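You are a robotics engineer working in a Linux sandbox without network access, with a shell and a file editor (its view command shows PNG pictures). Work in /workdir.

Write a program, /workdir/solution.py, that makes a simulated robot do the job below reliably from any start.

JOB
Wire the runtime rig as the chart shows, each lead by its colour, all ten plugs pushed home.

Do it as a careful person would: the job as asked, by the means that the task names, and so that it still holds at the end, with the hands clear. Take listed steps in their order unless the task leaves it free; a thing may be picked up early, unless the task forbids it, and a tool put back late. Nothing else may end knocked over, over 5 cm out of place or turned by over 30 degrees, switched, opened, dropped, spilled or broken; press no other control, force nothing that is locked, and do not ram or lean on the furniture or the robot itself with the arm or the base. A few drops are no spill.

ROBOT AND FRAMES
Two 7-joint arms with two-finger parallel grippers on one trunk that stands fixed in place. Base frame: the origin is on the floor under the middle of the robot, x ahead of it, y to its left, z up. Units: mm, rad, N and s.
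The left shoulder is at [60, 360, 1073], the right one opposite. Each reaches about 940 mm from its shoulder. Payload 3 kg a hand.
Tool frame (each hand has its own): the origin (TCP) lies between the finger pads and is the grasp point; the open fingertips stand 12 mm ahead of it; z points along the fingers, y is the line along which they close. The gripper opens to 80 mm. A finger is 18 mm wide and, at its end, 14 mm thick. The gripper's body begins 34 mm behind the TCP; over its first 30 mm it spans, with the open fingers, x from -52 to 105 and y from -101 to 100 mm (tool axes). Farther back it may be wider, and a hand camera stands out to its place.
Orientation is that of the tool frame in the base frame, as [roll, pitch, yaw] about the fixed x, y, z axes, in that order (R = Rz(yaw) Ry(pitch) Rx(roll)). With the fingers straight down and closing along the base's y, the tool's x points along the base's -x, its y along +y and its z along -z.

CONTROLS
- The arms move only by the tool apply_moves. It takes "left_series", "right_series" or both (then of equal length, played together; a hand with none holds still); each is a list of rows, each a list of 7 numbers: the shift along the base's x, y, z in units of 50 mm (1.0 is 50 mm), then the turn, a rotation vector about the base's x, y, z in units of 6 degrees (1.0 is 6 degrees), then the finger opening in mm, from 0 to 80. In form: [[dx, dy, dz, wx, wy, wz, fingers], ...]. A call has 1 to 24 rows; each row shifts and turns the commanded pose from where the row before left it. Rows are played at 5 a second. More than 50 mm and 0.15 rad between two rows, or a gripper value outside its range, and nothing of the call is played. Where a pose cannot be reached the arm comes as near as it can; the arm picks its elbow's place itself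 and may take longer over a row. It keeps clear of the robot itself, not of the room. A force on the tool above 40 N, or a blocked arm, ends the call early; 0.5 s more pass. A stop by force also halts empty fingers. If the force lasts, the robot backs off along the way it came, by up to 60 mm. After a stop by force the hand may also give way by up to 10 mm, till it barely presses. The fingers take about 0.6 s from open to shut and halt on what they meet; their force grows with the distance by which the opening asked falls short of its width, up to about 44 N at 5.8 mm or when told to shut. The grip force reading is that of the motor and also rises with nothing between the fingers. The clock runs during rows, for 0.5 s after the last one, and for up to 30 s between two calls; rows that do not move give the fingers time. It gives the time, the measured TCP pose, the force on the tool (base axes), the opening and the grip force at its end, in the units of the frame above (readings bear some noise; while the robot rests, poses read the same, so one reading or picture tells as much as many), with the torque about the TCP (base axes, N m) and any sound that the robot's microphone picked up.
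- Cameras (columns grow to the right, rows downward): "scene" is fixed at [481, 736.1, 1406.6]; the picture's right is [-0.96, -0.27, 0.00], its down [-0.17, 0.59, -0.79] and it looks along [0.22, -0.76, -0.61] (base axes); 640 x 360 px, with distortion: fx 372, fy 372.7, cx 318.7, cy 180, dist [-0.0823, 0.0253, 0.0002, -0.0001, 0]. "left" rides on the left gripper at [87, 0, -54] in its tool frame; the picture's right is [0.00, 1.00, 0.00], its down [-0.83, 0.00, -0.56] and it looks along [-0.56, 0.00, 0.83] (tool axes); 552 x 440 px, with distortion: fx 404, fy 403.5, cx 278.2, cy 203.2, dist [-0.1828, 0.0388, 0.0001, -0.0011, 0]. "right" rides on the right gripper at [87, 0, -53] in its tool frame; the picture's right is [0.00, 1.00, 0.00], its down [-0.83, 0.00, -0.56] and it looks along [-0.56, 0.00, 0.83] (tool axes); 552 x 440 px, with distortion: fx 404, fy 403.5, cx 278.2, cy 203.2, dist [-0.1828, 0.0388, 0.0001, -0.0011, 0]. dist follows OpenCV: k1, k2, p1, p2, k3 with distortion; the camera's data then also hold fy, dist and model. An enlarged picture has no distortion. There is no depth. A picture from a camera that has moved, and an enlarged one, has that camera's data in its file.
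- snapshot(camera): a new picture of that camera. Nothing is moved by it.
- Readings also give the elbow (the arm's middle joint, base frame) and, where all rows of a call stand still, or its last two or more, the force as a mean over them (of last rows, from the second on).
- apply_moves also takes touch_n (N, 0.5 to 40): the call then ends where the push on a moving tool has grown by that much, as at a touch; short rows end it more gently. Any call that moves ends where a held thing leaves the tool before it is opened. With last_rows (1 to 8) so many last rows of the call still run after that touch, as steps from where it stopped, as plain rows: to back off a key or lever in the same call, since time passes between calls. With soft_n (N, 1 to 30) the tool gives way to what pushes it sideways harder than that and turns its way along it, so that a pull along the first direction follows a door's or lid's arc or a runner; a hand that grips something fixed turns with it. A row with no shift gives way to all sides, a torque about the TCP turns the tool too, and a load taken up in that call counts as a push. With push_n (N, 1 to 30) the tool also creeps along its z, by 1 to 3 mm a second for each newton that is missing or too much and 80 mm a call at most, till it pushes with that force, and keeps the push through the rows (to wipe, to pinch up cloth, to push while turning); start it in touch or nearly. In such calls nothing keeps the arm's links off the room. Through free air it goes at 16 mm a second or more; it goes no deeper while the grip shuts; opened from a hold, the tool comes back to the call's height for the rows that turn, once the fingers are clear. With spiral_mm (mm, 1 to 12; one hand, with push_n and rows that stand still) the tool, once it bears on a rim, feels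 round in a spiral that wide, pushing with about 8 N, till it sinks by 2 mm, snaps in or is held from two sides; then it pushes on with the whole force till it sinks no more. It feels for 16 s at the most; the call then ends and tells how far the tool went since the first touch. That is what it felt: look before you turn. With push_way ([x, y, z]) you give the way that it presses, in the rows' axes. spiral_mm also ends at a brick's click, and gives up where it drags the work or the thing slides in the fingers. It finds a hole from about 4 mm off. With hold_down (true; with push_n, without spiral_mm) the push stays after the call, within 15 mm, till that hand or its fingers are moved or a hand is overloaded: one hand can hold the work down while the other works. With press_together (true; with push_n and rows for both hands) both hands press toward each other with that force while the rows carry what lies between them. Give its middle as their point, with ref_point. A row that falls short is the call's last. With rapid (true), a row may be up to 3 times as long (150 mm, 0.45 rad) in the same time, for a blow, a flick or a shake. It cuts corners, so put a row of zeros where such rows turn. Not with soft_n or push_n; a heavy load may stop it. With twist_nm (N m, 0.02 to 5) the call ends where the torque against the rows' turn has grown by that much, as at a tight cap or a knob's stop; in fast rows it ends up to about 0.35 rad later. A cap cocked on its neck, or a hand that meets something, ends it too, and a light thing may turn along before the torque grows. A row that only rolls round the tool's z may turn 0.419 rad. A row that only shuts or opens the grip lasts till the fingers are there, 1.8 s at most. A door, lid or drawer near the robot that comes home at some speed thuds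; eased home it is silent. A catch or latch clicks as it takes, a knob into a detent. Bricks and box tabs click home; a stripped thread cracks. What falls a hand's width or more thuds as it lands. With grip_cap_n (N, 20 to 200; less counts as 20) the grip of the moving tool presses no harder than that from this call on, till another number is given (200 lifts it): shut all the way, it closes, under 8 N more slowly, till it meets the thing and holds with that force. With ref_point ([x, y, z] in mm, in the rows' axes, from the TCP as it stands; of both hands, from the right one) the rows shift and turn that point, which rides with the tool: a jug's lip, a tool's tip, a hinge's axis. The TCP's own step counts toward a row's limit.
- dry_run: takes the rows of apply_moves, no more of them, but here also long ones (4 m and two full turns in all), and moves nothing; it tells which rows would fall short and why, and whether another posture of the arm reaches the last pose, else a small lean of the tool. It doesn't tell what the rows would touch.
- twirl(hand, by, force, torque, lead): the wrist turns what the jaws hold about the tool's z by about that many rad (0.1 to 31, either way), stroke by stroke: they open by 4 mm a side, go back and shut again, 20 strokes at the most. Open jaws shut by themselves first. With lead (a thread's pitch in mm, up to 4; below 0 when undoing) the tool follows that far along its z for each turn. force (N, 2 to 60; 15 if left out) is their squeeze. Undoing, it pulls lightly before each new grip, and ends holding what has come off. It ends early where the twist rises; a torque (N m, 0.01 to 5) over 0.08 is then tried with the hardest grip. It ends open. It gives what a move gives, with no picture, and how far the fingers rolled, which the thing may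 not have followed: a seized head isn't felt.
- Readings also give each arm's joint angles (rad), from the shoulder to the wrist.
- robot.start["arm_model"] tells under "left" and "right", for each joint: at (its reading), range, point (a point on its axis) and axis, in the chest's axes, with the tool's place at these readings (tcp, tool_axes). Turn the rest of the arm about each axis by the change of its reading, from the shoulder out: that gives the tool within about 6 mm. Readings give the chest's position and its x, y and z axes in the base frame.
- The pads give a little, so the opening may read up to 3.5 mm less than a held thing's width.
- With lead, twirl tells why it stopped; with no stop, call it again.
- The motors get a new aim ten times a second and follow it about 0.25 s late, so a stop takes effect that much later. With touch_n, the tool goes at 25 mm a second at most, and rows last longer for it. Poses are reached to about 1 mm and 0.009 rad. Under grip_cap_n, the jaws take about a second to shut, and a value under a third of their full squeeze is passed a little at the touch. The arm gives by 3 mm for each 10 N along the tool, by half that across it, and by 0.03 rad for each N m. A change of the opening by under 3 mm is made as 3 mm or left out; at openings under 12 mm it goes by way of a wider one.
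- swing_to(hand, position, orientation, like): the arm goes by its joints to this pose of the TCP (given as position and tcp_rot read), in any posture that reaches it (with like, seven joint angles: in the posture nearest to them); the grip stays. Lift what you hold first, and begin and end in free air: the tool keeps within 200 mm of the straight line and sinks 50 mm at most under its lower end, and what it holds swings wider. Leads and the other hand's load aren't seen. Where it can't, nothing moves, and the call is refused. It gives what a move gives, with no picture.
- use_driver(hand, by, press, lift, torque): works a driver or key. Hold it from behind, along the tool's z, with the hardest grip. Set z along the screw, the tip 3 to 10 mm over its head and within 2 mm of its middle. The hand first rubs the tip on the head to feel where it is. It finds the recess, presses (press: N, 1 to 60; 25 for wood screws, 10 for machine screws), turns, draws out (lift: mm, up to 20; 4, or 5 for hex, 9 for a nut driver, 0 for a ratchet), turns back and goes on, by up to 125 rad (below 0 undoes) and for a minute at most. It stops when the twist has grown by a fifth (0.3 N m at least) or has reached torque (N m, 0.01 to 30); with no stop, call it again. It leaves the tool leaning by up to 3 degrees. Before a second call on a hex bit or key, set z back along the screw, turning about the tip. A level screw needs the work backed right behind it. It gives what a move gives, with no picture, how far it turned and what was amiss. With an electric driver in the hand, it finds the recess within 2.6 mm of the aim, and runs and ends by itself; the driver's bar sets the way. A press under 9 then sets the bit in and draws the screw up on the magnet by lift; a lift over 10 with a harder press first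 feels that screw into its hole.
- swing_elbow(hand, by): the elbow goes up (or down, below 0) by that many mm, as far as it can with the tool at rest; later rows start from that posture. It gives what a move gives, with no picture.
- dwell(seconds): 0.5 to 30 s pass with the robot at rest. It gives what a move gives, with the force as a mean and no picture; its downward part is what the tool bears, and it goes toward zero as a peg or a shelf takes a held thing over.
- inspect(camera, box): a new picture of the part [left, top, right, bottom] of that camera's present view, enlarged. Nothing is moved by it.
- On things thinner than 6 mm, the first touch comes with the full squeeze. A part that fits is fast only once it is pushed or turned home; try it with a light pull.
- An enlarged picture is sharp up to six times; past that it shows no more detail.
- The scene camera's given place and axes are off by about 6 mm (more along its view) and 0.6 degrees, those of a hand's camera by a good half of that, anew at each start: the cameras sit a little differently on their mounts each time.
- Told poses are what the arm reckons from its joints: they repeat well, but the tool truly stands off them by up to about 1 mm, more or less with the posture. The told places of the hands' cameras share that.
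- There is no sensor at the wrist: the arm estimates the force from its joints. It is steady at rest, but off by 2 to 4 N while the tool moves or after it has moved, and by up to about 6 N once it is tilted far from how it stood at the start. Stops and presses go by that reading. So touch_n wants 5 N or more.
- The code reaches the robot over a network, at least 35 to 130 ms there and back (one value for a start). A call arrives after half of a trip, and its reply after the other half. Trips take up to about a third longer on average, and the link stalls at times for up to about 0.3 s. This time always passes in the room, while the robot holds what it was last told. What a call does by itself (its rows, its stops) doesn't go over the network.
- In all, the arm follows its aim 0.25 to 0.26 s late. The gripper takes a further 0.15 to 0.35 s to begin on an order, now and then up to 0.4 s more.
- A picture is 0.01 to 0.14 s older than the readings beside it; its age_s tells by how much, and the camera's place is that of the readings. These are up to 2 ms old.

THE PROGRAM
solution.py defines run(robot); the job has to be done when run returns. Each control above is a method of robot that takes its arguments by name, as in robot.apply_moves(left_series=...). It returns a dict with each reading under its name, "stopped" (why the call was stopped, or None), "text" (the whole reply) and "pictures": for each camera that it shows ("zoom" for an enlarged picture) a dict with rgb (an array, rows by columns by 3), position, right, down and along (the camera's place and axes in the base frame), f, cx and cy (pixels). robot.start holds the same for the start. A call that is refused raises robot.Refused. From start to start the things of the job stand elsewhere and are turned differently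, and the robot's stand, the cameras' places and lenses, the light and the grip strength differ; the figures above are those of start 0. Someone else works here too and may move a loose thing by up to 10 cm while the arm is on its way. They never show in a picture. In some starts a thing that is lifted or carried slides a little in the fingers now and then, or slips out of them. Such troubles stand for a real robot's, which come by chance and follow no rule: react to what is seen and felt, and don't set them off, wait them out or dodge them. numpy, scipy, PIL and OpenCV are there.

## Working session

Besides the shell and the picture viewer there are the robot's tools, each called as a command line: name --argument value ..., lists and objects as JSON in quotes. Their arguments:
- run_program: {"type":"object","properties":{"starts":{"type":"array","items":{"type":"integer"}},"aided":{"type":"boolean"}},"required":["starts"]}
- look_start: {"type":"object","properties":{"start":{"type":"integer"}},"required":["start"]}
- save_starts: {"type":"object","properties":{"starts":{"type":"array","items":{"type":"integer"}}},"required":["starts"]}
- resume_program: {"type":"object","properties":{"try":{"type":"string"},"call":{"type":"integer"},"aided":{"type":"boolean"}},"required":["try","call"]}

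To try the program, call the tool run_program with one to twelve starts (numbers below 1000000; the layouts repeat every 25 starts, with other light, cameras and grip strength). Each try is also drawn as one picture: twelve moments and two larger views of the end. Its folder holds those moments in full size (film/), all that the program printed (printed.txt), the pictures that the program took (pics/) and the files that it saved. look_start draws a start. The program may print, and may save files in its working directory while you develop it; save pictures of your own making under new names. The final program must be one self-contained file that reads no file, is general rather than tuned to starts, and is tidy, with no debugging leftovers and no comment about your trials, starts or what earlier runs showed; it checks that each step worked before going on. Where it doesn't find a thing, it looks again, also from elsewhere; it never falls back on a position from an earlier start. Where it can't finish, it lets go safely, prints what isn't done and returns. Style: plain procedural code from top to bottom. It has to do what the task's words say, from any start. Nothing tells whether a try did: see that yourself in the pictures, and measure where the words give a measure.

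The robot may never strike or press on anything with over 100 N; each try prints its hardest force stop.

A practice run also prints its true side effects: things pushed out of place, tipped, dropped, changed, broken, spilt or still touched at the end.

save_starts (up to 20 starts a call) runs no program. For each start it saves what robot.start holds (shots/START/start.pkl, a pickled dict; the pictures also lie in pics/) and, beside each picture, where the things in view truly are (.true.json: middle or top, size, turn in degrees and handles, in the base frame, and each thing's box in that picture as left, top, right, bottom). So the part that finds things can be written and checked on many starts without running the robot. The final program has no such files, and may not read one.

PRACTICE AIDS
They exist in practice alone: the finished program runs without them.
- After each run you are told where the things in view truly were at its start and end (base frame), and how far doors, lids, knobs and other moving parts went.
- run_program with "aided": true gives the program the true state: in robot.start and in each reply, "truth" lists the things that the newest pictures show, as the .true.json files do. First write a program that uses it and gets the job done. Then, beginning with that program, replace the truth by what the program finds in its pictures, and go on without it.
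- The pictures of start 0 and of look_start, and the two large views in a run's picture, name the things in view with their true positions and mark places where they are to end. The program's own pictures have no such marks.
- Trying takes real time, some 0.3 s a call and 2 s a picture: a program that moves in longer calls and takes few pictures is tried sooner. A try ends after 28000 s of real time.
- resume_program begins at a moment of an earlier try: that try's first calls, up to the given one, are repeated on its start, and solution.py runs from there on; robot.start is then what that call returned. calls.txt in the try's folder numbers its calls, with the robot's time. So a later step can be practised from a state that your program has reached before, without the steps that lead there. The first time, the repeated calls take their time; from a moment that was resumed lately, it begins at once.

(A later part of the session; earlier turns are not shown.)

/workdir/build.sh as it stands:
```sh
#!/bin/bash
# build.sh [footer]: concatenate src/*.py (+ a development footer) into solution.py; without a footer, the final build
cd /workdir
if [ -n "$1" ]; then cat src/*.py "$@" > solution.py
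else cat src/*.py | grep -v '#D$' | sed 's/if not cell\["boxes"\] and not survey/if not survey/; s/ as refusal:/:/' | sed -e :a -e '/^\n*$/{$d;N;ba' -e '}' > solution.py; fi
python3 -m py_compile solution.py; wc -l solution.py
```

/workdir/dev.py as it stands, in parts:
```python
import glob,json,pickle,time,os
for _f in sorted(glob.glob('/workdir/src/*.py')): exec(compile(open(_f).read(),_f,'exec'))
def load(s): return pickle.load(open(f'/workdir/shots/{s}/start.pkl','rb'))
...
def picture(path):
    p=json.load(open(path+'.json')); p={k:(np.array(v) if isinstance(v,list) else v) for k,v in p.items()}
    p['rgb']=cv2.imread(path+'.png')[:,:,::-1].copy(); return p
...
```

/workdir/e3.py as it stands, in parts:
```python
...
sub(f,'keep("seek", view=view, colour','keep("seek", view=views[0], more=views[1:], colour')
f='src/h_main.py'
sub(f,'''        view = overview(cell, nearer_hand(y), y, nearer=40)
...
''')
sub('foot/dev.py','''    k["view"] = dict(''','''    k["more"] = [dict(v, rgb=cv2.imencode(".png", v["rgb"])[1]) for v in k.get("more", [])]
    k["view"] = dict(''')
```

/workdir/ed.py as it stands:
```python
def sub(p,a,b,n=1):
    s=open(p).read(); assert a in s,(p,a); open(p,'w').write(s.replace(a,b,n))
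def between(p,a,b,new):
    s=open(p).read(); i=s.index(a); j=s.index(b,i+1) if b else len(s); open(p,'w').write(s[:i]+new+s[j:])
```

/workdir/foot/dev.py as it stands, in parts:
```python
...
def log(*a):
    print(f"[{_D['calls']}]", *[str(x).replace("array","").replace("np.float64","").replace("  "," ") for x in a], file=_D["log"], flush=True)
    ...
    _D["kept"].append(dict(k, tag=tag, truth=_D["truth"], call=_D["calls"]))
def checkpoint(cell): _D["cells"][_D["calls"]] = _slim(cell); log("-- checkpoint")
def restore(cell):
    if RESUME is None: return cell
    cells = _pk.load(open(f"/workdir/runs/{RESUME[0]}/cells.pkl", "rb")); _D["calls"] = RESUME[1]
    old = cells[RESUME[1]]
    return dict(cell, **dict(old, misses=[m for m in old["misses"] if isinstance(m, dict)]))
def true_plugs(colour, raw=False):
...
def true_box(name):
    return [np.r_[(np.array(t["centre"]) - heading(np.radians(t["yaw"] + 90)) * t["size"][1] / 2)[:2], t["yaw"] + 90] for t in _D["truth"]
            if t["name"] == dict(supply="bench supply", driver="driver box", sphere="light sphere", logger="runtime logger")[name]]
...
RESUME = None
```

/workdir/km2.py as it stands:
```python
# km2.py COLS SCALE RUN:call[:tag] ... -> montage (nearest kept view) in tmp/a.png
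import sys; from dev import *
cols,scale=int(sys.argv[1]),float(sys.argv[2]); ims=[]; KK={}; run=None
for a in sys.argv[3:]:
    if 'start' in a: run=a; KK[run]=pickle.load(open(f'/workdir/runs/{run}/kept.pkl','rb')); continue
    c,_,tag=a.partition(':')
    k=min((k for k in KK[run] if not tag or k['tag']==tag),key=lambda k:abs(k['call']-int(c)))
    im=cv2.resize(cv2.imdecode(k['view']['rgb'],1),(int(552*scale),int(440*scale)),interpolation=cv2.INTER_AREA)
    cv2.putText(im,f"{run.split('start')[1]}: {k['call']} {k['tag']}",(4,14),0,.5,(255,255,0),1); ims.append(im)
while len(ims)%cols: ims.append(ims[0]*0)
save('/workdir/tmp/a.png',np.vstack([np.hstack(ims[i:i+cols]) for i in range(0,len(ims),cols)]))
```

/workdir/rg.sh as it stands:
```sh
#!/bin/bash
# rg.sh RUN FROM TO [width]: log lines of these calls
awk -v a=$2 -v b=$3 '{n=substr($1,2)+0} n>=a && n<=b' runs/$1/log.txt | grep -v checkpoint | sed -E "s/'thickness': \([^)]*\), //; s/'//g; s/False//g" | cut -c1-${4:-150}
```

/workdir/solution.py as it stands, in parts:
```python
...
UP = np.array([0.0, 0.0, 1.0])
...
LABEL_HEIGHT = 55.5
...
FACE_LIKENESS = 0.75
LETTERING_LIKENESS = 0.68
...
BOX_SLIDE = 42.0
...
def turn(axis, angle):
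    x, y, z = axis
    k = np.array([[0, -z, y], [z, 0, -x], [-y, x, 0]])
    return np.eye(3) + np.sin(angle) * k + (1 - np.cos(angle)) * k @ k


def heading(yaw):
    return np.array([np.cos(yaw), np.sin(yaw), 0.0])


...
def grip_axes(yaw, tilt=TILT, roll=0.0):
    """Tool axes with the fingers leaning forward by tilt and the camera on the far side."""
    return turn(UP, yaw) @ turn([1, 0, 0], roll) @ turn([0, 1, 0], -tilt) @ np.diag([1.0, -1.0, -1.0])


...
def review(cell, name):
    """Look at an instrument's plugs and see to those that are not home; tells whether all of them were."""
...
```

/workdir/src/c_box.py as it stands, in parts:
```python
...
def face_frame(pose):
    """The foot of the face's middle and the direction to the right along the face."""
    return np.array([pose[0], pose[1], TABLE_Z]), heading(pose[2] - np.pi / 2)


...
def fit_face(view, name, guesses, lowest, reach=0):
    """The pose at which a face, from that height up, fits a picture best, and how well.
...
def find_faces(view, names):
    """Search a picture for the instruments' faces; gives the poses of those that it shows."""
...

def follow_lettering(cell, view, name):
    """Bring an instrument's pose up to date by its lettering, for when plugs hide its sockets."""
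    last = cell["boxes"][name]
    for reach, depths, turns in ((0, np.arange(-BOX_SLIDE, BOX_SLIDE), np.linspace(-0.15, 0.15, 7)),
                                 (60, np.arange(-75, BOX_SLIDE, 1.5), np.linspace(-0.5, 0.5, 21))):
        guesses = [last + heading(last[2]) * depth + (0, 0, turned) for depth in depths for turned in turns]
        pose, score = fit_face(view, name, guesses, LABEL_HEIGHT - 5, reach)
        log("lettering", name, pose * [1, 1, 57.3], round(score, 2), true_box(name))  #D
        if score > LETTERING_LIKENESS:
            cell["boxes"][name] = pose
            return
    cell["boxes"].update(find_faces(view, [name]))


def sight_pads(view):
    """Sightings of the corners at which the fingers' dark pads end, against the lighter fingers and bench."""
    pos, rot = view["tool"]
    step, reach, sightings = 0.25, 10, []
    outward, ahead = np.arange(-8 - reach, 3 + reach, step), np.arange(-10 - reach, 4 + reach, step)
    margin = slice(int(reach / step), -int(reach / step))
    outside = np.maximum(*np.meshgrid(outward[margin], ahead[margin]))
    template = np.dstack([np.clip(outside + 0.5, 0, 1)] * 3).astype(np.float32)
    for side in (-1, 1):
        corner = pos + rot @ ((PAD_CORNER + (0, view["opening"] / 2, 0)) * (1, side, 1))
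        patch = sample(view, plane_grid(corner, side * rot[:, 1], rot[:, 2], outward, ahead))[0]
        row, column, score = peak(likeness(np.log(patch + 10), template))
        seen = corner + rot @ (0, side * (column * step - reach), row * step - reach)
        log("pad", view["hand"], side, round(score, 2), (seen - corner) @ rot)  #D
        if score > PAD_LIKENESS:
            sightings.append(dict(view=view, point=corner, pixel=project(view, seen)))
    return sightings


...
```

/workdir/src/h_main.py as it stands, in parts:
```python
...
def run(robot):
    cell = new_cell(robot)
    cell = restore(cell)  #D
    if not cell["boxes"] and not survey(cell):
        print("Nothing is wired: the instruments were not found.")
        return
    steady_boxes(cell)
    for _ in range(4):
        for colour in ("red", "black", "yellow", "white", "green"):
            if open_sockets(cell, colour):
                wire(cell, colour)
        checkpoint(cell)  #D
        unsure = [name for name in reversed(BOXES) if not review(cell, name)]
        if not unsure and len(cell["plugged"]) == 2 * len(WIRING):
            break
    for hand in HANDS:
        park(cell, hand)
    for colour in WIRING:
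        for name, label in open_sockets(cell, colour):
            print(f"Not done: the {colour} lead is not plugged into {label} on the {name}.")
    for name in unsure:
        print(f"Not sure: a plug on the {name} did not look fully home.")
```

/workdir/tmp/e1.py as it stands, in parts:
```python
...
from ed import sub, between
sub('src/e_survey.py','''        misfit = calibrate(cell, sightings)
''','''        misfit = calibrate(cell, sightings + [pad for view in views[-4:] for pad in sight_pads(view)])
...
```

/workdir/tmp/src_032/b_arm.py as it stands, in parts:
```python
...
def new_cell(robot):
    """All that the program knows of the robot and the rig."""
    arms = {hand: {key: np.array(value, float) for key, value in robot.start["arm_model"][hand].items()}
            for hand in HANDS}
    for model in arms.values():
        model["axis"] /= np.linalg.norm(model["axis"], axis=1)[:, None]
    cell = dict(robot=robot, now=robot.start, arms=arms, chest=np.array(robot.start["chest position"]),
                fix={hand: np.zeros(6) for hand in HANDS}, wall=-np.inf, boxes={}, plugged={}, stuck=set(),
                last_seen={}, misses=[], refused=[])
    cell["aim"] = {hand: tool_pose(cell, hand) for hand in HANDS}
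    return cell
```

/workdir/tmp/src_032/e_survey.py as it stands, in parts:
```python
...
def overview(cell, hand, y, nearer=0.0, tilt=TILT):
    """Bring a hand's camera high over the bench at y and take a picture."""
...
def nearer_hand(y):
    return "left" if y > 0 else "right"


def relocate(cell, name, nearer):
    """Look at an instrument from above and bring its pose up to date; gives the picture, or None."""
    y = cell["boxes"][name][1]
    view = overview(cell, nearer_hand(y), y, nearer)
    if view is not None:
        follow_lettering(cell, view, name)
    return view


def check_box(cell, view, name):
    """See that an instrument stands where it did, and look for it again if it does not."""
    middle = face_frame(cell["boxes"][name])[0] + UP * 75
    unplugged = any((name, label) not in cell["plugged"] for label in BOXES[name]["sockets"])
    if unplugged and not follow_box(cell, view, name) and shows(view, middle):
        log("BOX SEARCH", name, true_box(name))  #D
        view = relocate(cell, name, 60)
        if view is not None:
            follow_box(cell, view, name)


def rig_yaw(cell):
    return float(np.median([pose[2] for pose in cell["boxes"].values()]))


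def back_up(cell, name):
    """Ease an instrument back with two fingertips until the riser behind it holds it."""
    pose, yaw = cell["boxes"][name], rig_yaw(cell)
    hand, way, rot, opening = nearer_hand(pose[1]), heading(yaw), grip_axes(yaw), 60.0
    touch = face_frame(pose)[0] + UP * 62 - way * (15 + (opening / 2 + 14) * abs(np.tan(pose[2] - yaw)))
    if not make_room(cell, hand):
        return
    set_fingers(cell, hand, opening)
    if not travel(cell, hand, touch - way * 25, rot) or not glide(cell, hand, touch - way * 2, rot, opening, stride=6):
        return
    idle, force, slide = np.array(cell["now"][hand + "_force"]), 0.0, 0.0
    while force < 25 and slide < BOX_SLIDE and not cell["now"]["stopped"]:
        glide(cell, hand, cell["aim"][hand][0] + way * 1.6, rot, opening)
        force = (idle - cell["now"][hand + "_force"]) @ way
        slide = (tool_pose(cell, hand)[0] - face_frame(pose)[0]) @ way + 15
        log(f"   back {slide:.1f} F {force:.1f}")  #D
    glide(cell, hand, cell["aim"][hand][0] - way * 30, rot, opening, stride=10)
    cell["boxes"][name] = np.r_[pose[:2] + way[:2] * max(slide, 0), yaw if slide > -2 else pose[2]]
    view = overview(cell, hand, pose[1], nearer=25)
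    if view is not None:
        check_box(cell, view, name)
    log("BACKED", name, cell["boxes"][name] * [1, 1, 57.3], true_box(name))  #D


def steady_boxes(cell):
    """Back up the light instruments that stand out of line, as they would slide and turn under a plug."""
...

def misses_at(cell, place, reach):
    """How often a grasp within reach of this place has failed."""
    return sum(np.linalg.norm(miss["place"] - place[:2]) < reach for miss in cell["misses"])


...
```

View /workdir/tmp/a.png

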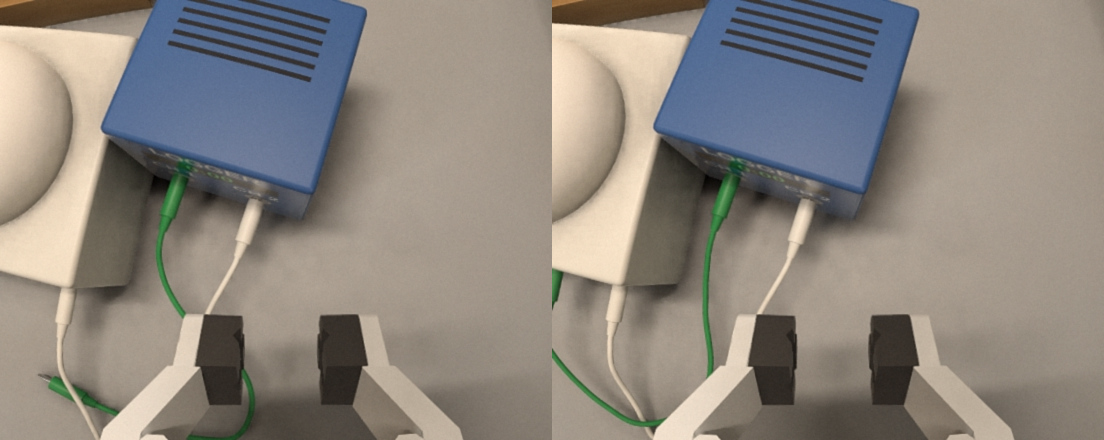

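```bash
cd /workdir; python3 - <<'E'
from ed import *
between('src/c_box.py','def follow_lettering','def sight_pads','''def follow_lettering(cell, view, name):
    """Bring an instrument's pose up to date by its lettering, first sought nearby; tells whether that was found."""
    last = cell["boxes"][name]
    for reach, turns, least in ((0, 3, LETTERING_LIKENESS), (60, 10, FACE_LIKENESS)):
        guesses = [last + heading(last[2]) * depth + UP * 0.05 * turned
                   for depth in np.arange(-BOX_SLIDE - reach / 2, BOX_SLIDE) for turned in range(-turns, turns + 1)]
        pose, score = fit_face(view, name, guesses, LABEL_HEIGHT - 5, reach)
        log("lettering", name, pose * [1, 1, 57.3], round(score, 2), true_box(name))  #D
        if score > least:
            cell["boxes"][name] = pose
            return True
    return False


''')
between('src/e_survey.py','def relocate','def check_box','''def relocate(cell, name, nearer):
    """Look at an instrument, if need be again from farther off, and bring its pose up to date; gives the picture."""
    y = cell["boxes"][name][1]
    for stand in (nearer, 15):
        view = overview(cell, nearer_hand(y), y, stand)
        if view is not None and follow_lettering(cell, view, name):
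            return view
    if view is not None:
        cell["boxes"].update(find_faces(view, [name]))
    return view


''')
sub('src/e_survey.py','''def back_up(cell, name):
    """Ease an instrument back with two fingertips until the riser behind it holds it."""
    pose, yaw = cell["boxes"][name], rig_yaw(cell)
    hand, way, rot, opening = nearer_hand(pose[1]), heading(yaw), grip_axes(yaw), 60.0
    touch = face_frame(pose)[0] + UP * 62 - way''','''def back_up(cell, name, yaw):
    """Ease an instrument back with two fingertips, above its plugs, until the riser behind it holds it."""
    pose, height = cell["boxes"][name], 68 if any(socket[0] == name for socket in cell["plugged"]) else 62
    hand, way, rot, opening = nearer_hand(pose[1]), heading(yaw), grip_axes(yaw), 60.0
    touch = face_frame(pose)[0] + UP * height - way''')
sub('src/e_survey.py','''            back_up(cell, name)
''','''            back_up(cell, name, rig_yaw(cell))
    cell["places"] = dict(cell["boxes"])


def put_back(cell, name):
    """Push an instrument back if a lead has dragged it far from its place; tells whether that was needed."""
    place = cell["places"][name]
    ahead, _, turned = (cell["boxes"][name] - place) @ turn(UP, place[2])
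    dragged = ahead < -35 or abs(turned) > 0.3
    if dragged:
        back_up(cell, name, place[2])
    return dragged
''')
sub('src/b_arm.py','boxes={}, plugged={}, stuck=set(),\n                last_seen','boxes={}, places={}, plugged={},\n                stuck=set(), last_seen')
sub('src/h_main.py','if not review(cell, name)]','if not review(cell, name) or put_back(cell, name)]')
sub('src/h_main.py','''    steady_boxes(cell)
''','''    if not cell["places"]:  #D
        steady_boxes(cell)  #D
    steady_boxes(cell)  #F
''')
sub('foot/dev.py','''    return dict(cell, **dict(old, misses''','''    old.setdefault("places", cells[min(cells)]["boxes"])
    return dict(cell, **dict(old, misses''')
sub('build.sh','''cat src/*.py "$@" > solution.py''','''cat src/*.py "$@" | grep -v '#F$' > solution.py''')
sub('build.sh',"""s/ as refusal:/:/""","""s/ as refusal:/:/; s/  #F$//""")
sub('dev.py',"exec(compile(open(_f).read(),_f,'exec'))","exec(compile(open(_f).read(),_f,'exec'))")
E
cat > rs.sh <<'E'
#!/bin/bash
# rs.sh RUN CALL: dev build that resumes
cd /workdir; ./build.sh foot/dev.py; sed -i "s/^RESUME = None/RESUME = (\"$1\", $2)/" solution.py
E
chmod +x rs.sh; grep checkpoint runs/032_start252/log.txt | tr -d '\n' | sed 's/-- checkpoint//g'; echo; grep checkpoint runs/032_start263/log.txt | tr -d '\n' | sed 's/-- checkpoint//g'; echo; ./rs.sh 032_start252 779
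```

```text
[17] [41] [76] [110] [114] [148] [185] [189] [224] [240] [274] [314] [352] [368] [405] [410] [435] [479] [517] [539] [560] [581] [599] [616] [637] [654] [670] [675] [694] [715] [753] [764] [779] 
[14] [38] [74] [110] [114] [148] [182] [187] [219] [251] [278] [311] [336] [373] [377] [418] [437] [452] [468] [483] [520] 
1928 solution.py
```

resume_program --try "032_start252" --call 779

```text
start 252: the program ran to its end; ended at 1221 s after 176 calls; force stops 4, the hardest at 40 N; side effects: none; picture: runs/033_start252/film.png
truly, at the start (base frame, mm): black lead middle [634.0, 113.0, 745.0]; black plug middle [732.0, 156.0, 746.0], turned -86.0 degrees; black plug middle [731.0, 90.0, 746.0], turned -83.0 degrees; red lead middle [526.0, 191.0, 742.0]; red plug middle [618.0, 240.0, 746.0], turned -81.0 degrees; red plug middle [628.0, 175.0, 746.0], turned -81.0 degrees; yellow lead middle [573.0, 54.0, 744.0]; yellow plug middle [670.0, 32.0, 747.0], turned -124.0 degrees; yellow plug middle [644.0, -16.0, 746.0], turned -115.0 degrees; green lead middle [600.0, -235.0, 743.0]; green plug middle [699.0, -207.0, 746.0], turned -93.0 degrees; green plug middle [695.0, -273.0, 746.0], turned -93.0 degrees; white lead middle [585.0, -119.0, 743.0]; white plug middle [686.0, -103.0, 746.0], turned -100.0 degrees; white plug middle [675.0, -168.0, 746.0], turned -100.0 degrees; bench supply middle [857.0, 291.0, 795.0], turned -82.0 degrees
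truly, at the end (base frame, mm): black lead middle [680.0, 199.0, 770.0]; black plug middle [756.0, 303.0, 782.0], turned -80.0 degrees; black plug middle [778.0, 118.0, 782.0], turned -90.0 degrees; red lead middle [676.0, 199.0, 765.0]; red plug middle [764.0, 248.0, 782.0], turned -82.0 degrees; red plug middle [778.0, 172.0, 782.0], turned -90.0 degrees; yellow lead middle [671.0, 66.0, 762.0]; yellow plug middle [774.0, 64.0, 781.0], turned -90.0 degrees; yellow plug middle [743.0, 17.0, 782.0], turned -102.0 degrees; green lead middle [665.0, -107.0, 767.0]; green plug middle [733.0, -36.0, 782.0], turned -102.0 degrees; green plug middle [774.0, -176.0, 782.0], turned -105.0 degrees; white lead middle [653.0, -143.0, 764.0]; white plug middle [720.0, -89.0, 782.0], turned -102.0 degrees; white plug middle [759.0, -230.0, 782.0], turned -105.0 degrees; bench supply middle [857.0, 291.0, 795.0], turned -82.0 degrees
Not sure: a plug on the logger did not look fully home.
Not sure: a plug on the sphere did not look fully home.
```

```bash
cd /workdir; grep -v "seated" runs/033_start252/log.txt | cut -c1-150 | awk '/ back /{printf "%s/%s ", $3,$5; next}{print}' | head -50; ls runs/033_start252/film
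```

```text
[779] -- checkpoint
[785] lettering logger [ 749.4 -234.7  -0.4] 0.38 []
[785] lettering logger [ 764.4 -216.9 -23.3] 0.64 []
[787] lettering logger [ 755.9 -241.4  -3.5] 0.48 []
[787] lettering logger [ 765.8 -196.8 -23. ] 0.83 []
[789] lettering logger [ 766.2 -196.5 -23. ] 0.84 []
[789] MISSING [('logger', 'CH 1')]
[791] lettering sphere [728.4 -35.3 -16.1] 0.87 []
-13.8/0.5 -13.4/3.0 -13.4/7.3 -13.1/10.3 -12.8/15.7 -12.6/19.6 -10.0/16.6 -9.9/20.2 -7.9/17.5 [804] !! STOP apply_moves stopped in row 1 (right hand): the force on the tool passed its limit at 40 N (the readings are from after the stop); th
-6.5/-2.4 [807] BACKED sphere [728.4 -35.3 -16.1] []
[810] lettering driver [791.6 119.2 -0.2] 0.8 []
[812] lettering supply [773.3 278.7  8.5] 0.81 []
[812] -- checkpoint
[817] lettering logger [ 766. -196.2 -23.3] 0.77 []
-19.7/-0.7 -19.1/3.4 -19.0/7.4 -19.0/11.5 -18.3/15.2 -16.9/14.5 -16.8/22.7 -14.5/16.4 -14.4/21.6 -12.1/21.7 -12.1/27.3 [836] BACKED logger [ 766. -196.2 -23.3] []
[838] lettering sphere [733.3 -35.7 -15.2] 0.87 []
-12.6/-0.2 -12.5/3.0 -12.3/6.0 -12.1/11.5 -12.0/12.6 -10.1/15.1 -10.1/18.0 -8.5/16.9 -7.3/22.5 -5.0/18.4 -3.8/20.6 -2.7/19.7 -0.5/19.1 -0.4/23.2 [856] !! STOP apply_moves stopped in row 1 (right hand): the force on the tool passed its limit at 40 N (the readings are from after the stop); th
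1.1/0.8 [859] BACKED sphere [734.4 -35.7  0. ] []
[862] lettering driver [791.1 118.6 -0.1] 0.81 []
[864] lettering supply [773.3 279.1  8.4] 0.81 []
[864] -- checkpoint
[869] lettering logger [ 770.7 -198.  -21.1] 0.79 []
-17.3/0.8 -16.9/3.5 -16.9/7.2 -16.7/10.6 -14.9/10.6 -13.9/12.2 -11.8/11.6 -10.4/12.7 -9.7/16.3 -9.7/18.8 -7.7/17.1 -7.7/23.2 -6.0/20.4 -6.0/26.4 [891] BACKED logger [ 770.7 -198.  -21.1] []
[893] lettering sphere [769.6 -33.5  1. ] 0.35 []
[893] lettering sphere [743.4 -37.8 -13.2] 0.87 []
-11.1/-0.4 -10.7/4.3 -10.7/7.6 -10.5/10.3 -10.3/14.1 -9.7/18.8 [903] !! STOP apply_moves stopped in row 1 (right hand): the force on the tool passed its limit at 40 N (the readings are from after the stop); th
-8.4/-1.9 [906] BACKED sphere [743.4 -37.8 -13.2] []
[909] lettering driver [791.6 119.5 -0.2] 0.81 []
[911] lettering supply [773.3 279.2  8.4] 0.81 []
[911] -- checkpoint
[916] lettering logger [ 778.2 -201.5 -17.9] 0.79 []
-15.9/2.1 -14.5/5.7 -14.4/9.8 -14.4/13.8 -14.4/20.5 -12.3/22.9 -10.6/23.4 -9.7/22.2 -9.7/26.5 [933] BACKED logger [ 778.2 -201.5 -17.9] []
[935] lettering sphere [744.9 -38.1 -12.8] 0.87 []
-10.9/-0.3 -10.4/3.7 -10.4/7.4 -10.2/12.8 -10.2/14.0 -8.3/16.1 -8.2/17.7 [946] !! STOP apply_moves stopped in row 1 (right hand): the force on the tool passed its limit at 40 N (the readings are from after the stop); th
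-6.4/2.8 [949] BACKED sphere [744.9 -38.1 -12.8] []
[952] lettering driver [791.5 118.9 -0.2] 0.81 []
[954] lettering supply [773.4 278.9  8.6] 0.81 []
00_0s.png
01_41s.png
02_86s.png
03_124s.png
04_194s.png
05_273s.png
06_423s.png
07_582s.png
08_725s.png
09_850s.png
10_1053s.png
11_1221s.png
```

```bash
cd /workdir; python3 - <<'E'
from ed import *
between('src/e_survey.py','''    cell["places"] = dict''','\n\ndef misses_at','')
sub('src/e_survey.py','''def back_up(cell, name, yaw):
    """Ease an instrument back with two fingertips, above its plugs, until the riser behind it holds it."""
    pose, height = cell["boxes"][name], 68 if any(socket[0] == name for socket in cell["plugged"]) else 62
''','''def back_up(cell, name):
    """Ease an instrument back with two fingertips until the riser behind it holds it."""
    pose, yaw = cell["boxes"][name], rig_yaw(cell)
''')
sub('src/e_survey.py','UP * height - way','UP * 62 - way')
sub('src/e_survey.py','back_up(cell, name, rig_yaw(cell))','back_up(cell, name)')
sub('src/b_arm.py','boxes={}, places={}, plugged={},\n                stuck=set(), last_seen','boxes={}, plugged={}, stuck=set(),\n                last_seen')
sub('src/h_main.py','if not review(cell, name) or put_back(cell, name)]','if not review(cell, name)]')
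sub('src/h_main.py','if not cell["places"]:  #D','if not cell["plugged"]:  #D')
sub('foot/dev.py','''    old.setdefault("places", cells[min(cells)]["boxes"])\n''','')
E
diff tmp/src_032/e_survey.py src/e_survey.py; diff tmp/src_032/b_arm.py src/b_arm.py; ./rs.sh 032_start252 479
```

```text
86c86
<     """Look at an instrument from above and bring its pose up to date; gives the picture, or None."""
---
>     """Look at an instrument, if need be again from farther off, and bring its pose up to date; gives the picture."""
88c88,91
<     view = overview(cell, nearer_hand(y), y, nearer)
---
>     for stand in (nearer, 15):
>         view = overview(cell, nearer_hand(y), y, stand)
>         if view is not None and follow_lettering(cell, view, name):
>             return view
90c93
<         follow_lettering(cell, view, name)
---
>         cell["boxes"].update(find_faces(view, [name]))
1916 solution.py
```

resume_program --try "032_start252" --call 479

```text
start 252: the program ran to its end; ended at 737 s after 148 calls; force stops 0; side effects: none; picture: runs/034_start252/film.png
truly, at the start (base frame, mm): black lead middle [634.0, 113.0, 745.0]; black plug middle [732.0, 156.0, 746.0], turned -86.0 degrees; black plug middle [731.0, 90.0, 746.0], turned -83.0 degrees; red lead middle [526.0, 191.0, 742.0]; red plug middle [618.0, 240.0, 746.0], turned -81.0 degrees; red plug middle [628.0, 175.0, 746.0], turned -81.0 degrees; yellow lead middle [573.0, 54.0, 744.0]; yellow plug middle [670.0, 32.0, 747.0], turned -124.0 degrees; yellow plug middle [644.0, -16.0, 746.0], turned -115.0 degrees; green lead middle [600.0, -235.0, 743.0]; green plug middle [699.0, -207.0, 746.0], turned -93.0 degrees; green plug middle [695.0, -273.0, 746.0], turned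 -93.0 degrees; white lead middle [585.0, -119.0, 743.0]; white plug middle [686.0, -103.0, 746.0], turned -100.0 degrees; white plug middle [675.0, -168.0, 746.0], turned -100.0 degrees; bench supply middle [857.0, 291.0, 795.0], turned -82.0 degrees
truly, at the end (base frame, mm): black lead middle [680.0, 199.0, 770.0]; black plug middle [756.0, 303.0, 782.0], turned -80.0 degrees; black plug middle [778.0, 117.0, 782.0], turned -90.0 degrees; red lead middle [676.0, 198.0, 765.0]; red plug middle [764.0, 248.0, 782.0], turned -82.0 degrees; red plug middle [778.0, 171.0, 782.0], turned -90.0 degrees; yellow lead middle [683.0, 29.0, 762.0]; yellow plug middle [775.0, 63.0, 781.0], turned -90.0 degrees; yellow plug middle [776.0, -12.0, 782.0], turned -90.0 degrees; green lead middle [688.0, -147.0, 765.0]; green plug middle [777.0, -66.0, 782.0], turned -91.0 degrees; green plug middle [777.0, -204.0, 782.0], turned -90.0 degrees; white lead middle [690.0, -171.0, 765.0]; white plug middle [777.0, -120.0, 782.0], turned -91.0 degrees; white plug middle [776.0, -260.0, 782.0], turned -91.0 degrees; bench supply middle [857.0, 291.0, 795.0], turned -82.0 degrees
```

```bash
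cd /workdir; ./rs.sh 032_start263 418; python3 ev.py '034*'; grep -E "DRAG|dragged|SHIFT|BOX|!!" runs/034_start252/log.txt | cut -c1-220
```

```text
1916 solution.py
034:252 Tg(523) Tg(544) Tg(563) @g 
[511] DRAG green [[747.6, -220.5, -48.1, 78.2]] {'tilt': 0.38, 'back': 92.0, 'skew': 0.0, 'opening': 23.5, 'cost': 19.74, 'pull': [-17.0, 36.0], 'hand': 'right'}
[520] dragged [-16.6 35.7  5.3] False
[532] DRAG green [[764.1, -178.2, -17.5, 80.1]] {'tilt': 0.77, 'back': 62.0, 'skew': 0.0, 'opening': 23.5, 'cost': 8.62, 'pull': [-39.0, -10.0], 'hand': 'right'}
[541] dragged [-39.1 -9.9  5.7] False
[551] DRAG green [[763.8, -164.8, -9.5, 80.7]] {'tilt': 0.38, 'back': 77.0, 'skew': 0.0, 'opening': 23.5, 'cost': 14.01, 'pull': [-37.0, -15.0], 'hand': 'right'}
[560] dragged [-37.2 -15.3  5.9] False
```

resume_program --try "032_start263" --call 418

```text
start 263: the program ran to its end; ended at 650 s after 95 calls; force stops 0; side effects: none; picture: runs/035_start263/film.png
truly, at the start (base frame, mm): black lead middle [573.0, 101.0, 743.0]; black plug middle [672.0, 133.0, 746.0], turned -91.0 degrees; black plug middle [671.0, 67.0, 746.0], turned -91.0 degrees; red lead middle [504.0, 188.0, 743.0]; red plug middle [589.0, 248.0, 746.0], turned -74.0 degrees; red plug middle [608.0, 184.0, 746.0], turned -74.0 degrees; yellow lead middle [558.0, 6.0, 744.0]; yellow plug middle [657.0, 28.0, 746.0], turned -100.0 degrees; yellow plug middle [645.0, -37.0, 746.0], turned -100.0 degrees; green lead middle [547.0, -272.0, 743.0]; green plug middle [635.0, -219.0, 746.0], turned -78.0 degrees; green plug middle [649.0, -283.0, 746.0], turned -78.0 degrees; white lead middle [452.0, -19.0, 741.0]; white plug middle [554.0, -24.0, 746.0], turned -112.0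 degrees; white plug middle [530.0, -86.0, 746.0], turned -112.0 degrees; runtime logger middle [800.0, -282.0, 795.0], turned -90.0 degrees
truly, at the end (base frame, mm): black lead middle [643.0, 164.0, 768.0]; black plug middle [728.0, 260.0, 782.0], turned -90.0 degrees; black plug middle [727.0, 68.0, 782.0], turned -91.0 degrees; red lead middle [632.0, 164.0, 764.0]; red plug middle [728.0, 204.0, 782.0], turned -90.0 degrees; red plug middle [728.0, 122.0, 782.0], turned -90.0 degrees; yellow lead middle [632.0, -29.0, 769.0]; yellow plug middle [725.0, 14.0, 783.0], turned -90.0 degrees; yellow plug middle [724.0, -63.0, 782.0], turned -90.0 degrees; green lead middle [636.0, -191.0, 768.0]; green plug middle [727.0, -117.0, 782.0], turned -90.0 degrees; green plug middle [727.0, -253.0, 782.0], turned -91.0 degrees; white lead middle [636.0, -232.0, 763.0]; white plug middle [725.0, -171.0, 782.0], turned -90.0 degrees; white plug middle [726.0, -309.0, 782.0], turned -91.0 degrees; fume fan middle [850.0, 530.0, 845.0], turned 180.0 degrees
```

```bash
cd /workdir; python3 ev.py '035*'; grep -E "DRAG|dragged|SHIFT|BOX|!!" runs/035_start263/log.txt | cut -c1-220
```

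```text
035:263 Tg(454) Tg(469) g 
[442] DRAG green [[715.1, -304.0, -34.7, 62.2]] {'tilt': 0.38, 'back': 92.0, 'skew': 0.35, 'opening': 24.76, 'cost': 10.3, 'pull': [-32.0, 51.0], 'hand': 'right'}
[451] dragged [-32.3 51.  5.1] False
[458] DRAG green [[714.5, -239.2, -15.3, 76.0]] {'tilt': 0.77, 'back': 62.0, 'skew': 0.0, 'opening': 23.5, 'cost': 7.46, 'pull': [-47.0, 37.0], 'hand': 'right'}
[466] dragged [-47.1 35.8  5. ] False
```

```bash
cd /workdir; ./rg.sh 032_start283 498 560 150 | grep -v "checkpoint" | head -34; echo; ./rg.sh 032_start270 135 215 130 | grep -v "checkpoint\|seek\|close\|down" | head -60; python3 km2.py 4 0.7 032_start283 530:seek 535:close 548:socket 549:hand 032_start270 150:close 160:socket 161:hand 205:final
```

```text
[507] seek green -211 [[519.8, -263.3, 114.5, 86.3]] true []
[507] plan green (sphere, LUX) 0.0 [[519.8, -263.3, 114.5, 86.3]] None
[507] SHIFT green [[519.8, -263.3, 114.5, 86.3]] {tilt: 0.0, back: 15.0, skew: 3.14, opening: 23.5, cost: 5.54, hand: right, aim: [557.0, -268.0, 753.
[512] close [[518.8, -259.9, 114.3, 77.7], [518.8, -260.0, 114.4, 77.7]] true []
[512] replan {tilt: 0.0, back: 15.0, skew: 3.14, opening: 23.5, cost: 5.56, hand: right, aim: [557.0, -268.0, 753.0]}
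[515] down [-0.2 0. -0.1] [-1.9, -0.3, -0.7] 
[517] shut 9.9 [-1.9, -0.2, -0.5] 0.0
[520] foreign 0.0 [np.int32(19)]
[538] seek green -263 [[567.8, -259.2, -6.2, 72.6]] true []
[538] plan green (sphere, LUX) 0.0 [[567.8, -259.2, -6.2, 72.6]] {tilt: 0.77, back: 23.0, skew: 0.0, opening: 17.5, cost: 0.73, roll: 0.0, hand: right
[546] close [[563.5, -259.2, -6.0, 75.8], [563.5, -259.3, -6.2, 75.8]] true []
[546] replan {tilt: 0.77, back: 23.0, skew: 0.0, opening: 17.5, cost: 0.61, roll: 0.0, hand: right}
[549] down [-0.2 0.2 0.4] [-0.6, -0.7, 0.0] 
[551] shut 10.3 [-0.6, -0.6, 0.0] 0.4
[551] DRAW 18.0
[555] foreign 0.0 []
[558] foreign 0.0 []
[559] shoulder [ 25.4 -0.1 -10.8] true []
[559] socket (sphere, LUX) [690.4 -68. 782. ] [690.4 -68.  0.5] [] force [-1.3, -1.9, 0.3]

[137] plan black (supply, OUT -) 0.0 [[672.6, 13.5, -54.3, 73.8]] {tilt: 0.77, back: 23.0, skew: 0.56, opening: 31.9, cost: 5.71, 
[137] plan black (driver, IN -) 9.4 [[623.6, -2.9, -54.8, 76.1]] None
[140] replan {tilt: 0.77, back: 23.0, skew: 0.35, opening: 31.82, cost: 4.05, roll: 0.0, hand: left}
[147] shut 11.3 [0.3, 1.5, -1.0] 0.1
[150] foreign 0.0 []
[153] foreign 0.0 []
[154] shoulder [ 26.3  0.5 -10. ] true []
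[154] socket (supply, OUT -) [715.3 215.8 782. ] [716.2 187.8  1.7] [] force [-1.7, -0.8, -1.5]
[157]   push -2.6 F 0.1 [-0.1 -0.1 -0.4] [-2.6 0.2 0.2]   0
[158]   push -0.6 F 0.2 [-0.2 -0.4 0. ] [-0.6 0.4 0.1]   0
[159]   push -0.6 F 4.8 [-4.8 0.2 0.7] [-0.6 0.4 0.1]   0
[160]   push -0.5 F 9.8 [-9.8 0.8 1.3] [-0.5 0.4 0.2]   0
[160] RIM 0 0
[164]   push -2.9 F 0.7 [-0.7 -0.1 -0.9] [-2.9 0.4 -3. ]   0
[165]   push -1.1 F 1.2 [-1.2 1.5 -0.8] [-1.1 -0.3 -2.9]   0
[166]   push -0.7 F 4.7 [-4.8 2.  0.7] [-0.7 -0.1 -2.8]   0
[167]   push -0.7 F 10.2 [-10.3  2.4  0.6] [-0.7 -0.1 -2.6]   0
[167] RIM 0 -3
[171]   push -3.1 F -0.5 [ 0.5 0.5 -0.4] [-3.1 0.4 2.8]   0
[172]   push -1.0 F 0.4 [-0.4 1.5 -1.1] [-1.  0.7 2.6]   0
[173]   push 0.6 F 0.5 [-0.5 1.2 -0.3] [0.6 0.8 2.9]   0
[174]   push 2.3 F 1.1 [-1.2 2.4 0.2] [ 2.3 -0.1 2.8]   0
[175]   push 2.3 F 5.1 [-5.2 2.8 0.5] [ 2.3 -0.1 2.8]   0
[176]   push 2.8 F 8.4 [-8.5 3.6 0.3] [ 2.8 -0.1 2.7]   0
[177]   push 3.6 F 11.5 [-11.6  4.2  0.8] [ 3.6 -0.  2.2]   0
[178]   push 4.6 F 15.6 [-15.8  5.3  3.3] [4.6 0.4 1.5]   0
[179]   push 4.6 F 20.1 [-20.3  5.1  3.3] [4.6 0.4 1.5]   1
[180]   push 4.7 F 22.3 [-22.5  5.2  1.4] [4.7 0.3 1.5]   2
[181]   push 4.7 F 25.6 [-25.8  7.4  2.2] [4.7 0.1 1.5]   3
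[182]   push 4.8 F 28.4 [-28.6  7.9  6.6] [ 4.8 -0.3 1.3]   4
[183]   push 9.7 F 18.2 [-18.3  2.3  2.4] [ 9.7 1. -1.7]   4
[184]   push 9.8 F 21.8 [-21.9  3.5  3.6] [ 9.8 1. -1.7]   5
[185]   push 9.9 F 22.3 [-22.3  1.  -1. ] [ 9.9 1.3 -1.7]   6
[186]   push 12.7 F 18.1 [-18.3  5.5 -9.2] [12.6 4.6 -1.6]   6
[187]   push 14.2 F 19.5 [-19.7  5.7 -7.3] [14.1 5.2 -1.5]   6
[188]   push 19.2 F 11.9 [-12.  4.3 -9. ] [19.1 4.3 -1.5]   6
[189]   push 21.4 F 12.6 [-12.7  4.2 -9.5] [21.3 4.8 -1.5]   6
[190]   push 22.2 F 14.4 [-14.6  5.1 -9.6] [22.1 3.8 -1.6]   6
[191]   push 24.7 F 12.7 [-12.9  5.2 -9.6] [24.6 4.5 -0.7]   6
[192]   push 27.6 F 10.1 [-10.3  5.3 -10.5] [27.5 3.9 -0.4]   6
[193]   push 28.7 F 12.3 [-12.5  6.  -8.8] [28.6 3.8 -1. ]   6
[194]   push 30.8 F 10.6 [-10.7  4.7 -8.9] [30.7 4.3 -0.5]   6
[195]   push 33.0 F 11.0 [-11.1  4.8 -9.4] [32.9 4.2 0.3]   6
[196]   push 35.5 F 11.7 [-11.8  4.7 -9.6] [35.4 4.6 -0.6]   6
[197]   push 35.9 F 13.7 [-13.9  4.9 -11.7] [35.8 4.4 -1. ]   6
[198]   push 36.6 F 17.5 [-17.6  3.  -9.1] [36.5 3.5 -1.7]   6
[199]   push 36.7 F 21.0 [-21.1  4.  -7.9] [36.6 3.5 -1.7]   7
[200]   push 36.9 F 25.4 [-25.6  8. -11.3] [36.9 2.7 -1.6]   8
[201]   push 37.6 F 26.7 [-27.1 11.6 -6.7] [37.6 2.4 -1.3]   8
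[202]   push 37.6 F 31.3 [-31.7 14.4 -5.4] [37.6 2.3 -1.3]   9
[203]   push 37.6 F 31.6 [-32.  12.7  0.9] [37.6 2.3 -1.4]   10
[204]   push 37.8 F 29.7 [-29.9  5.9 -0.8] [37.8 2.4 -1.4]   11
[205]   push 37.9 F 30.6 [-30.7  2.5 -5.7] [37.9 2.5 -1.4]   12
[206]   push 37.9 F 30.0 [-30.1  3.2 -14.2] [37.9 2.5 -1.4]   13
[207]   push 37.9 F 33.3 [-33.6  9.1 -12.6] [37.9 2.5 -1.4]   14
[208] !! STOP apply_moves stopped in row 1 (left hand): the force on the tool passed its limit at 41 N (the readings are from afte
[208]   push 37.9 F 0.2 [-0.3 2.1 -0.1] [37.9 2.5 -1.4]  True 14
[210] left [0.5, -1.8, -1.9]
[212] lettering supply [743.1 189.7  0. ] 0.86 []
[212] seated (supply, OUT +) 0.77 1.2 -0.1
```

View /workdir/tmp/a.png

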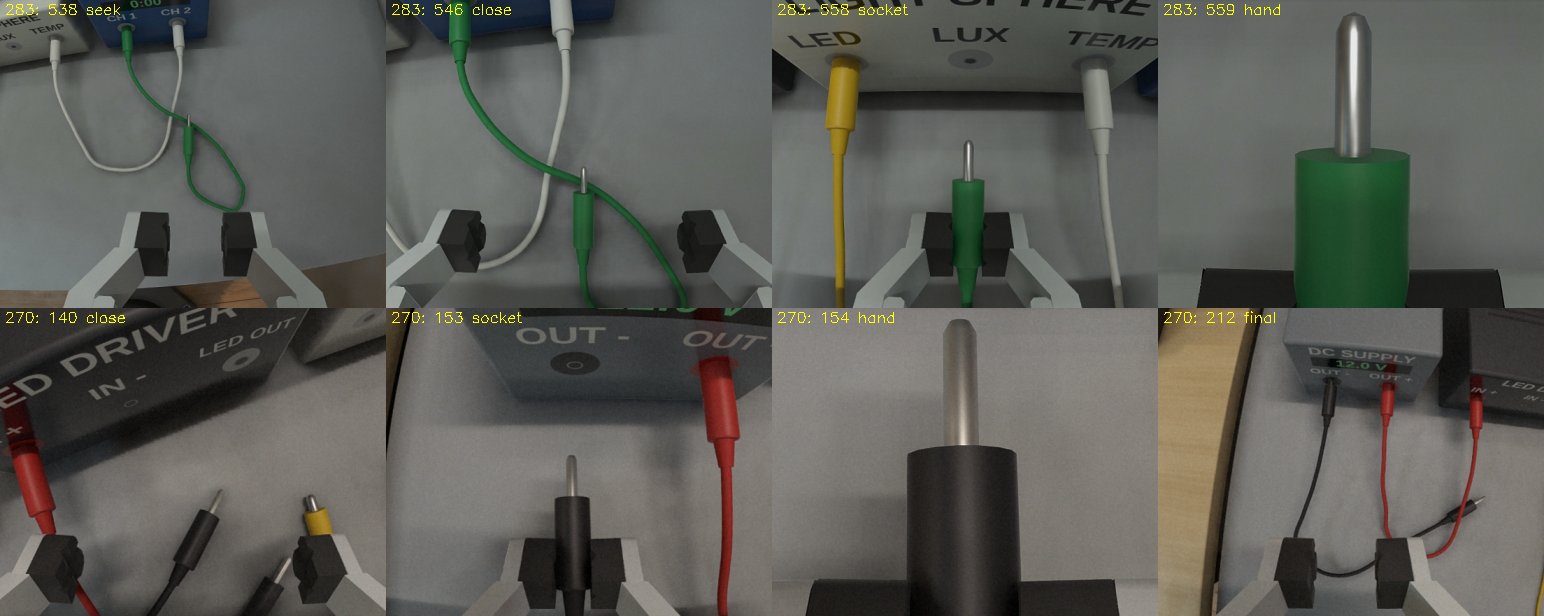

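```bash
cd /workdir; ./build.sh foot/dev.py; cp -r src tmp/src_036
```

```text
1916 solution.py
```

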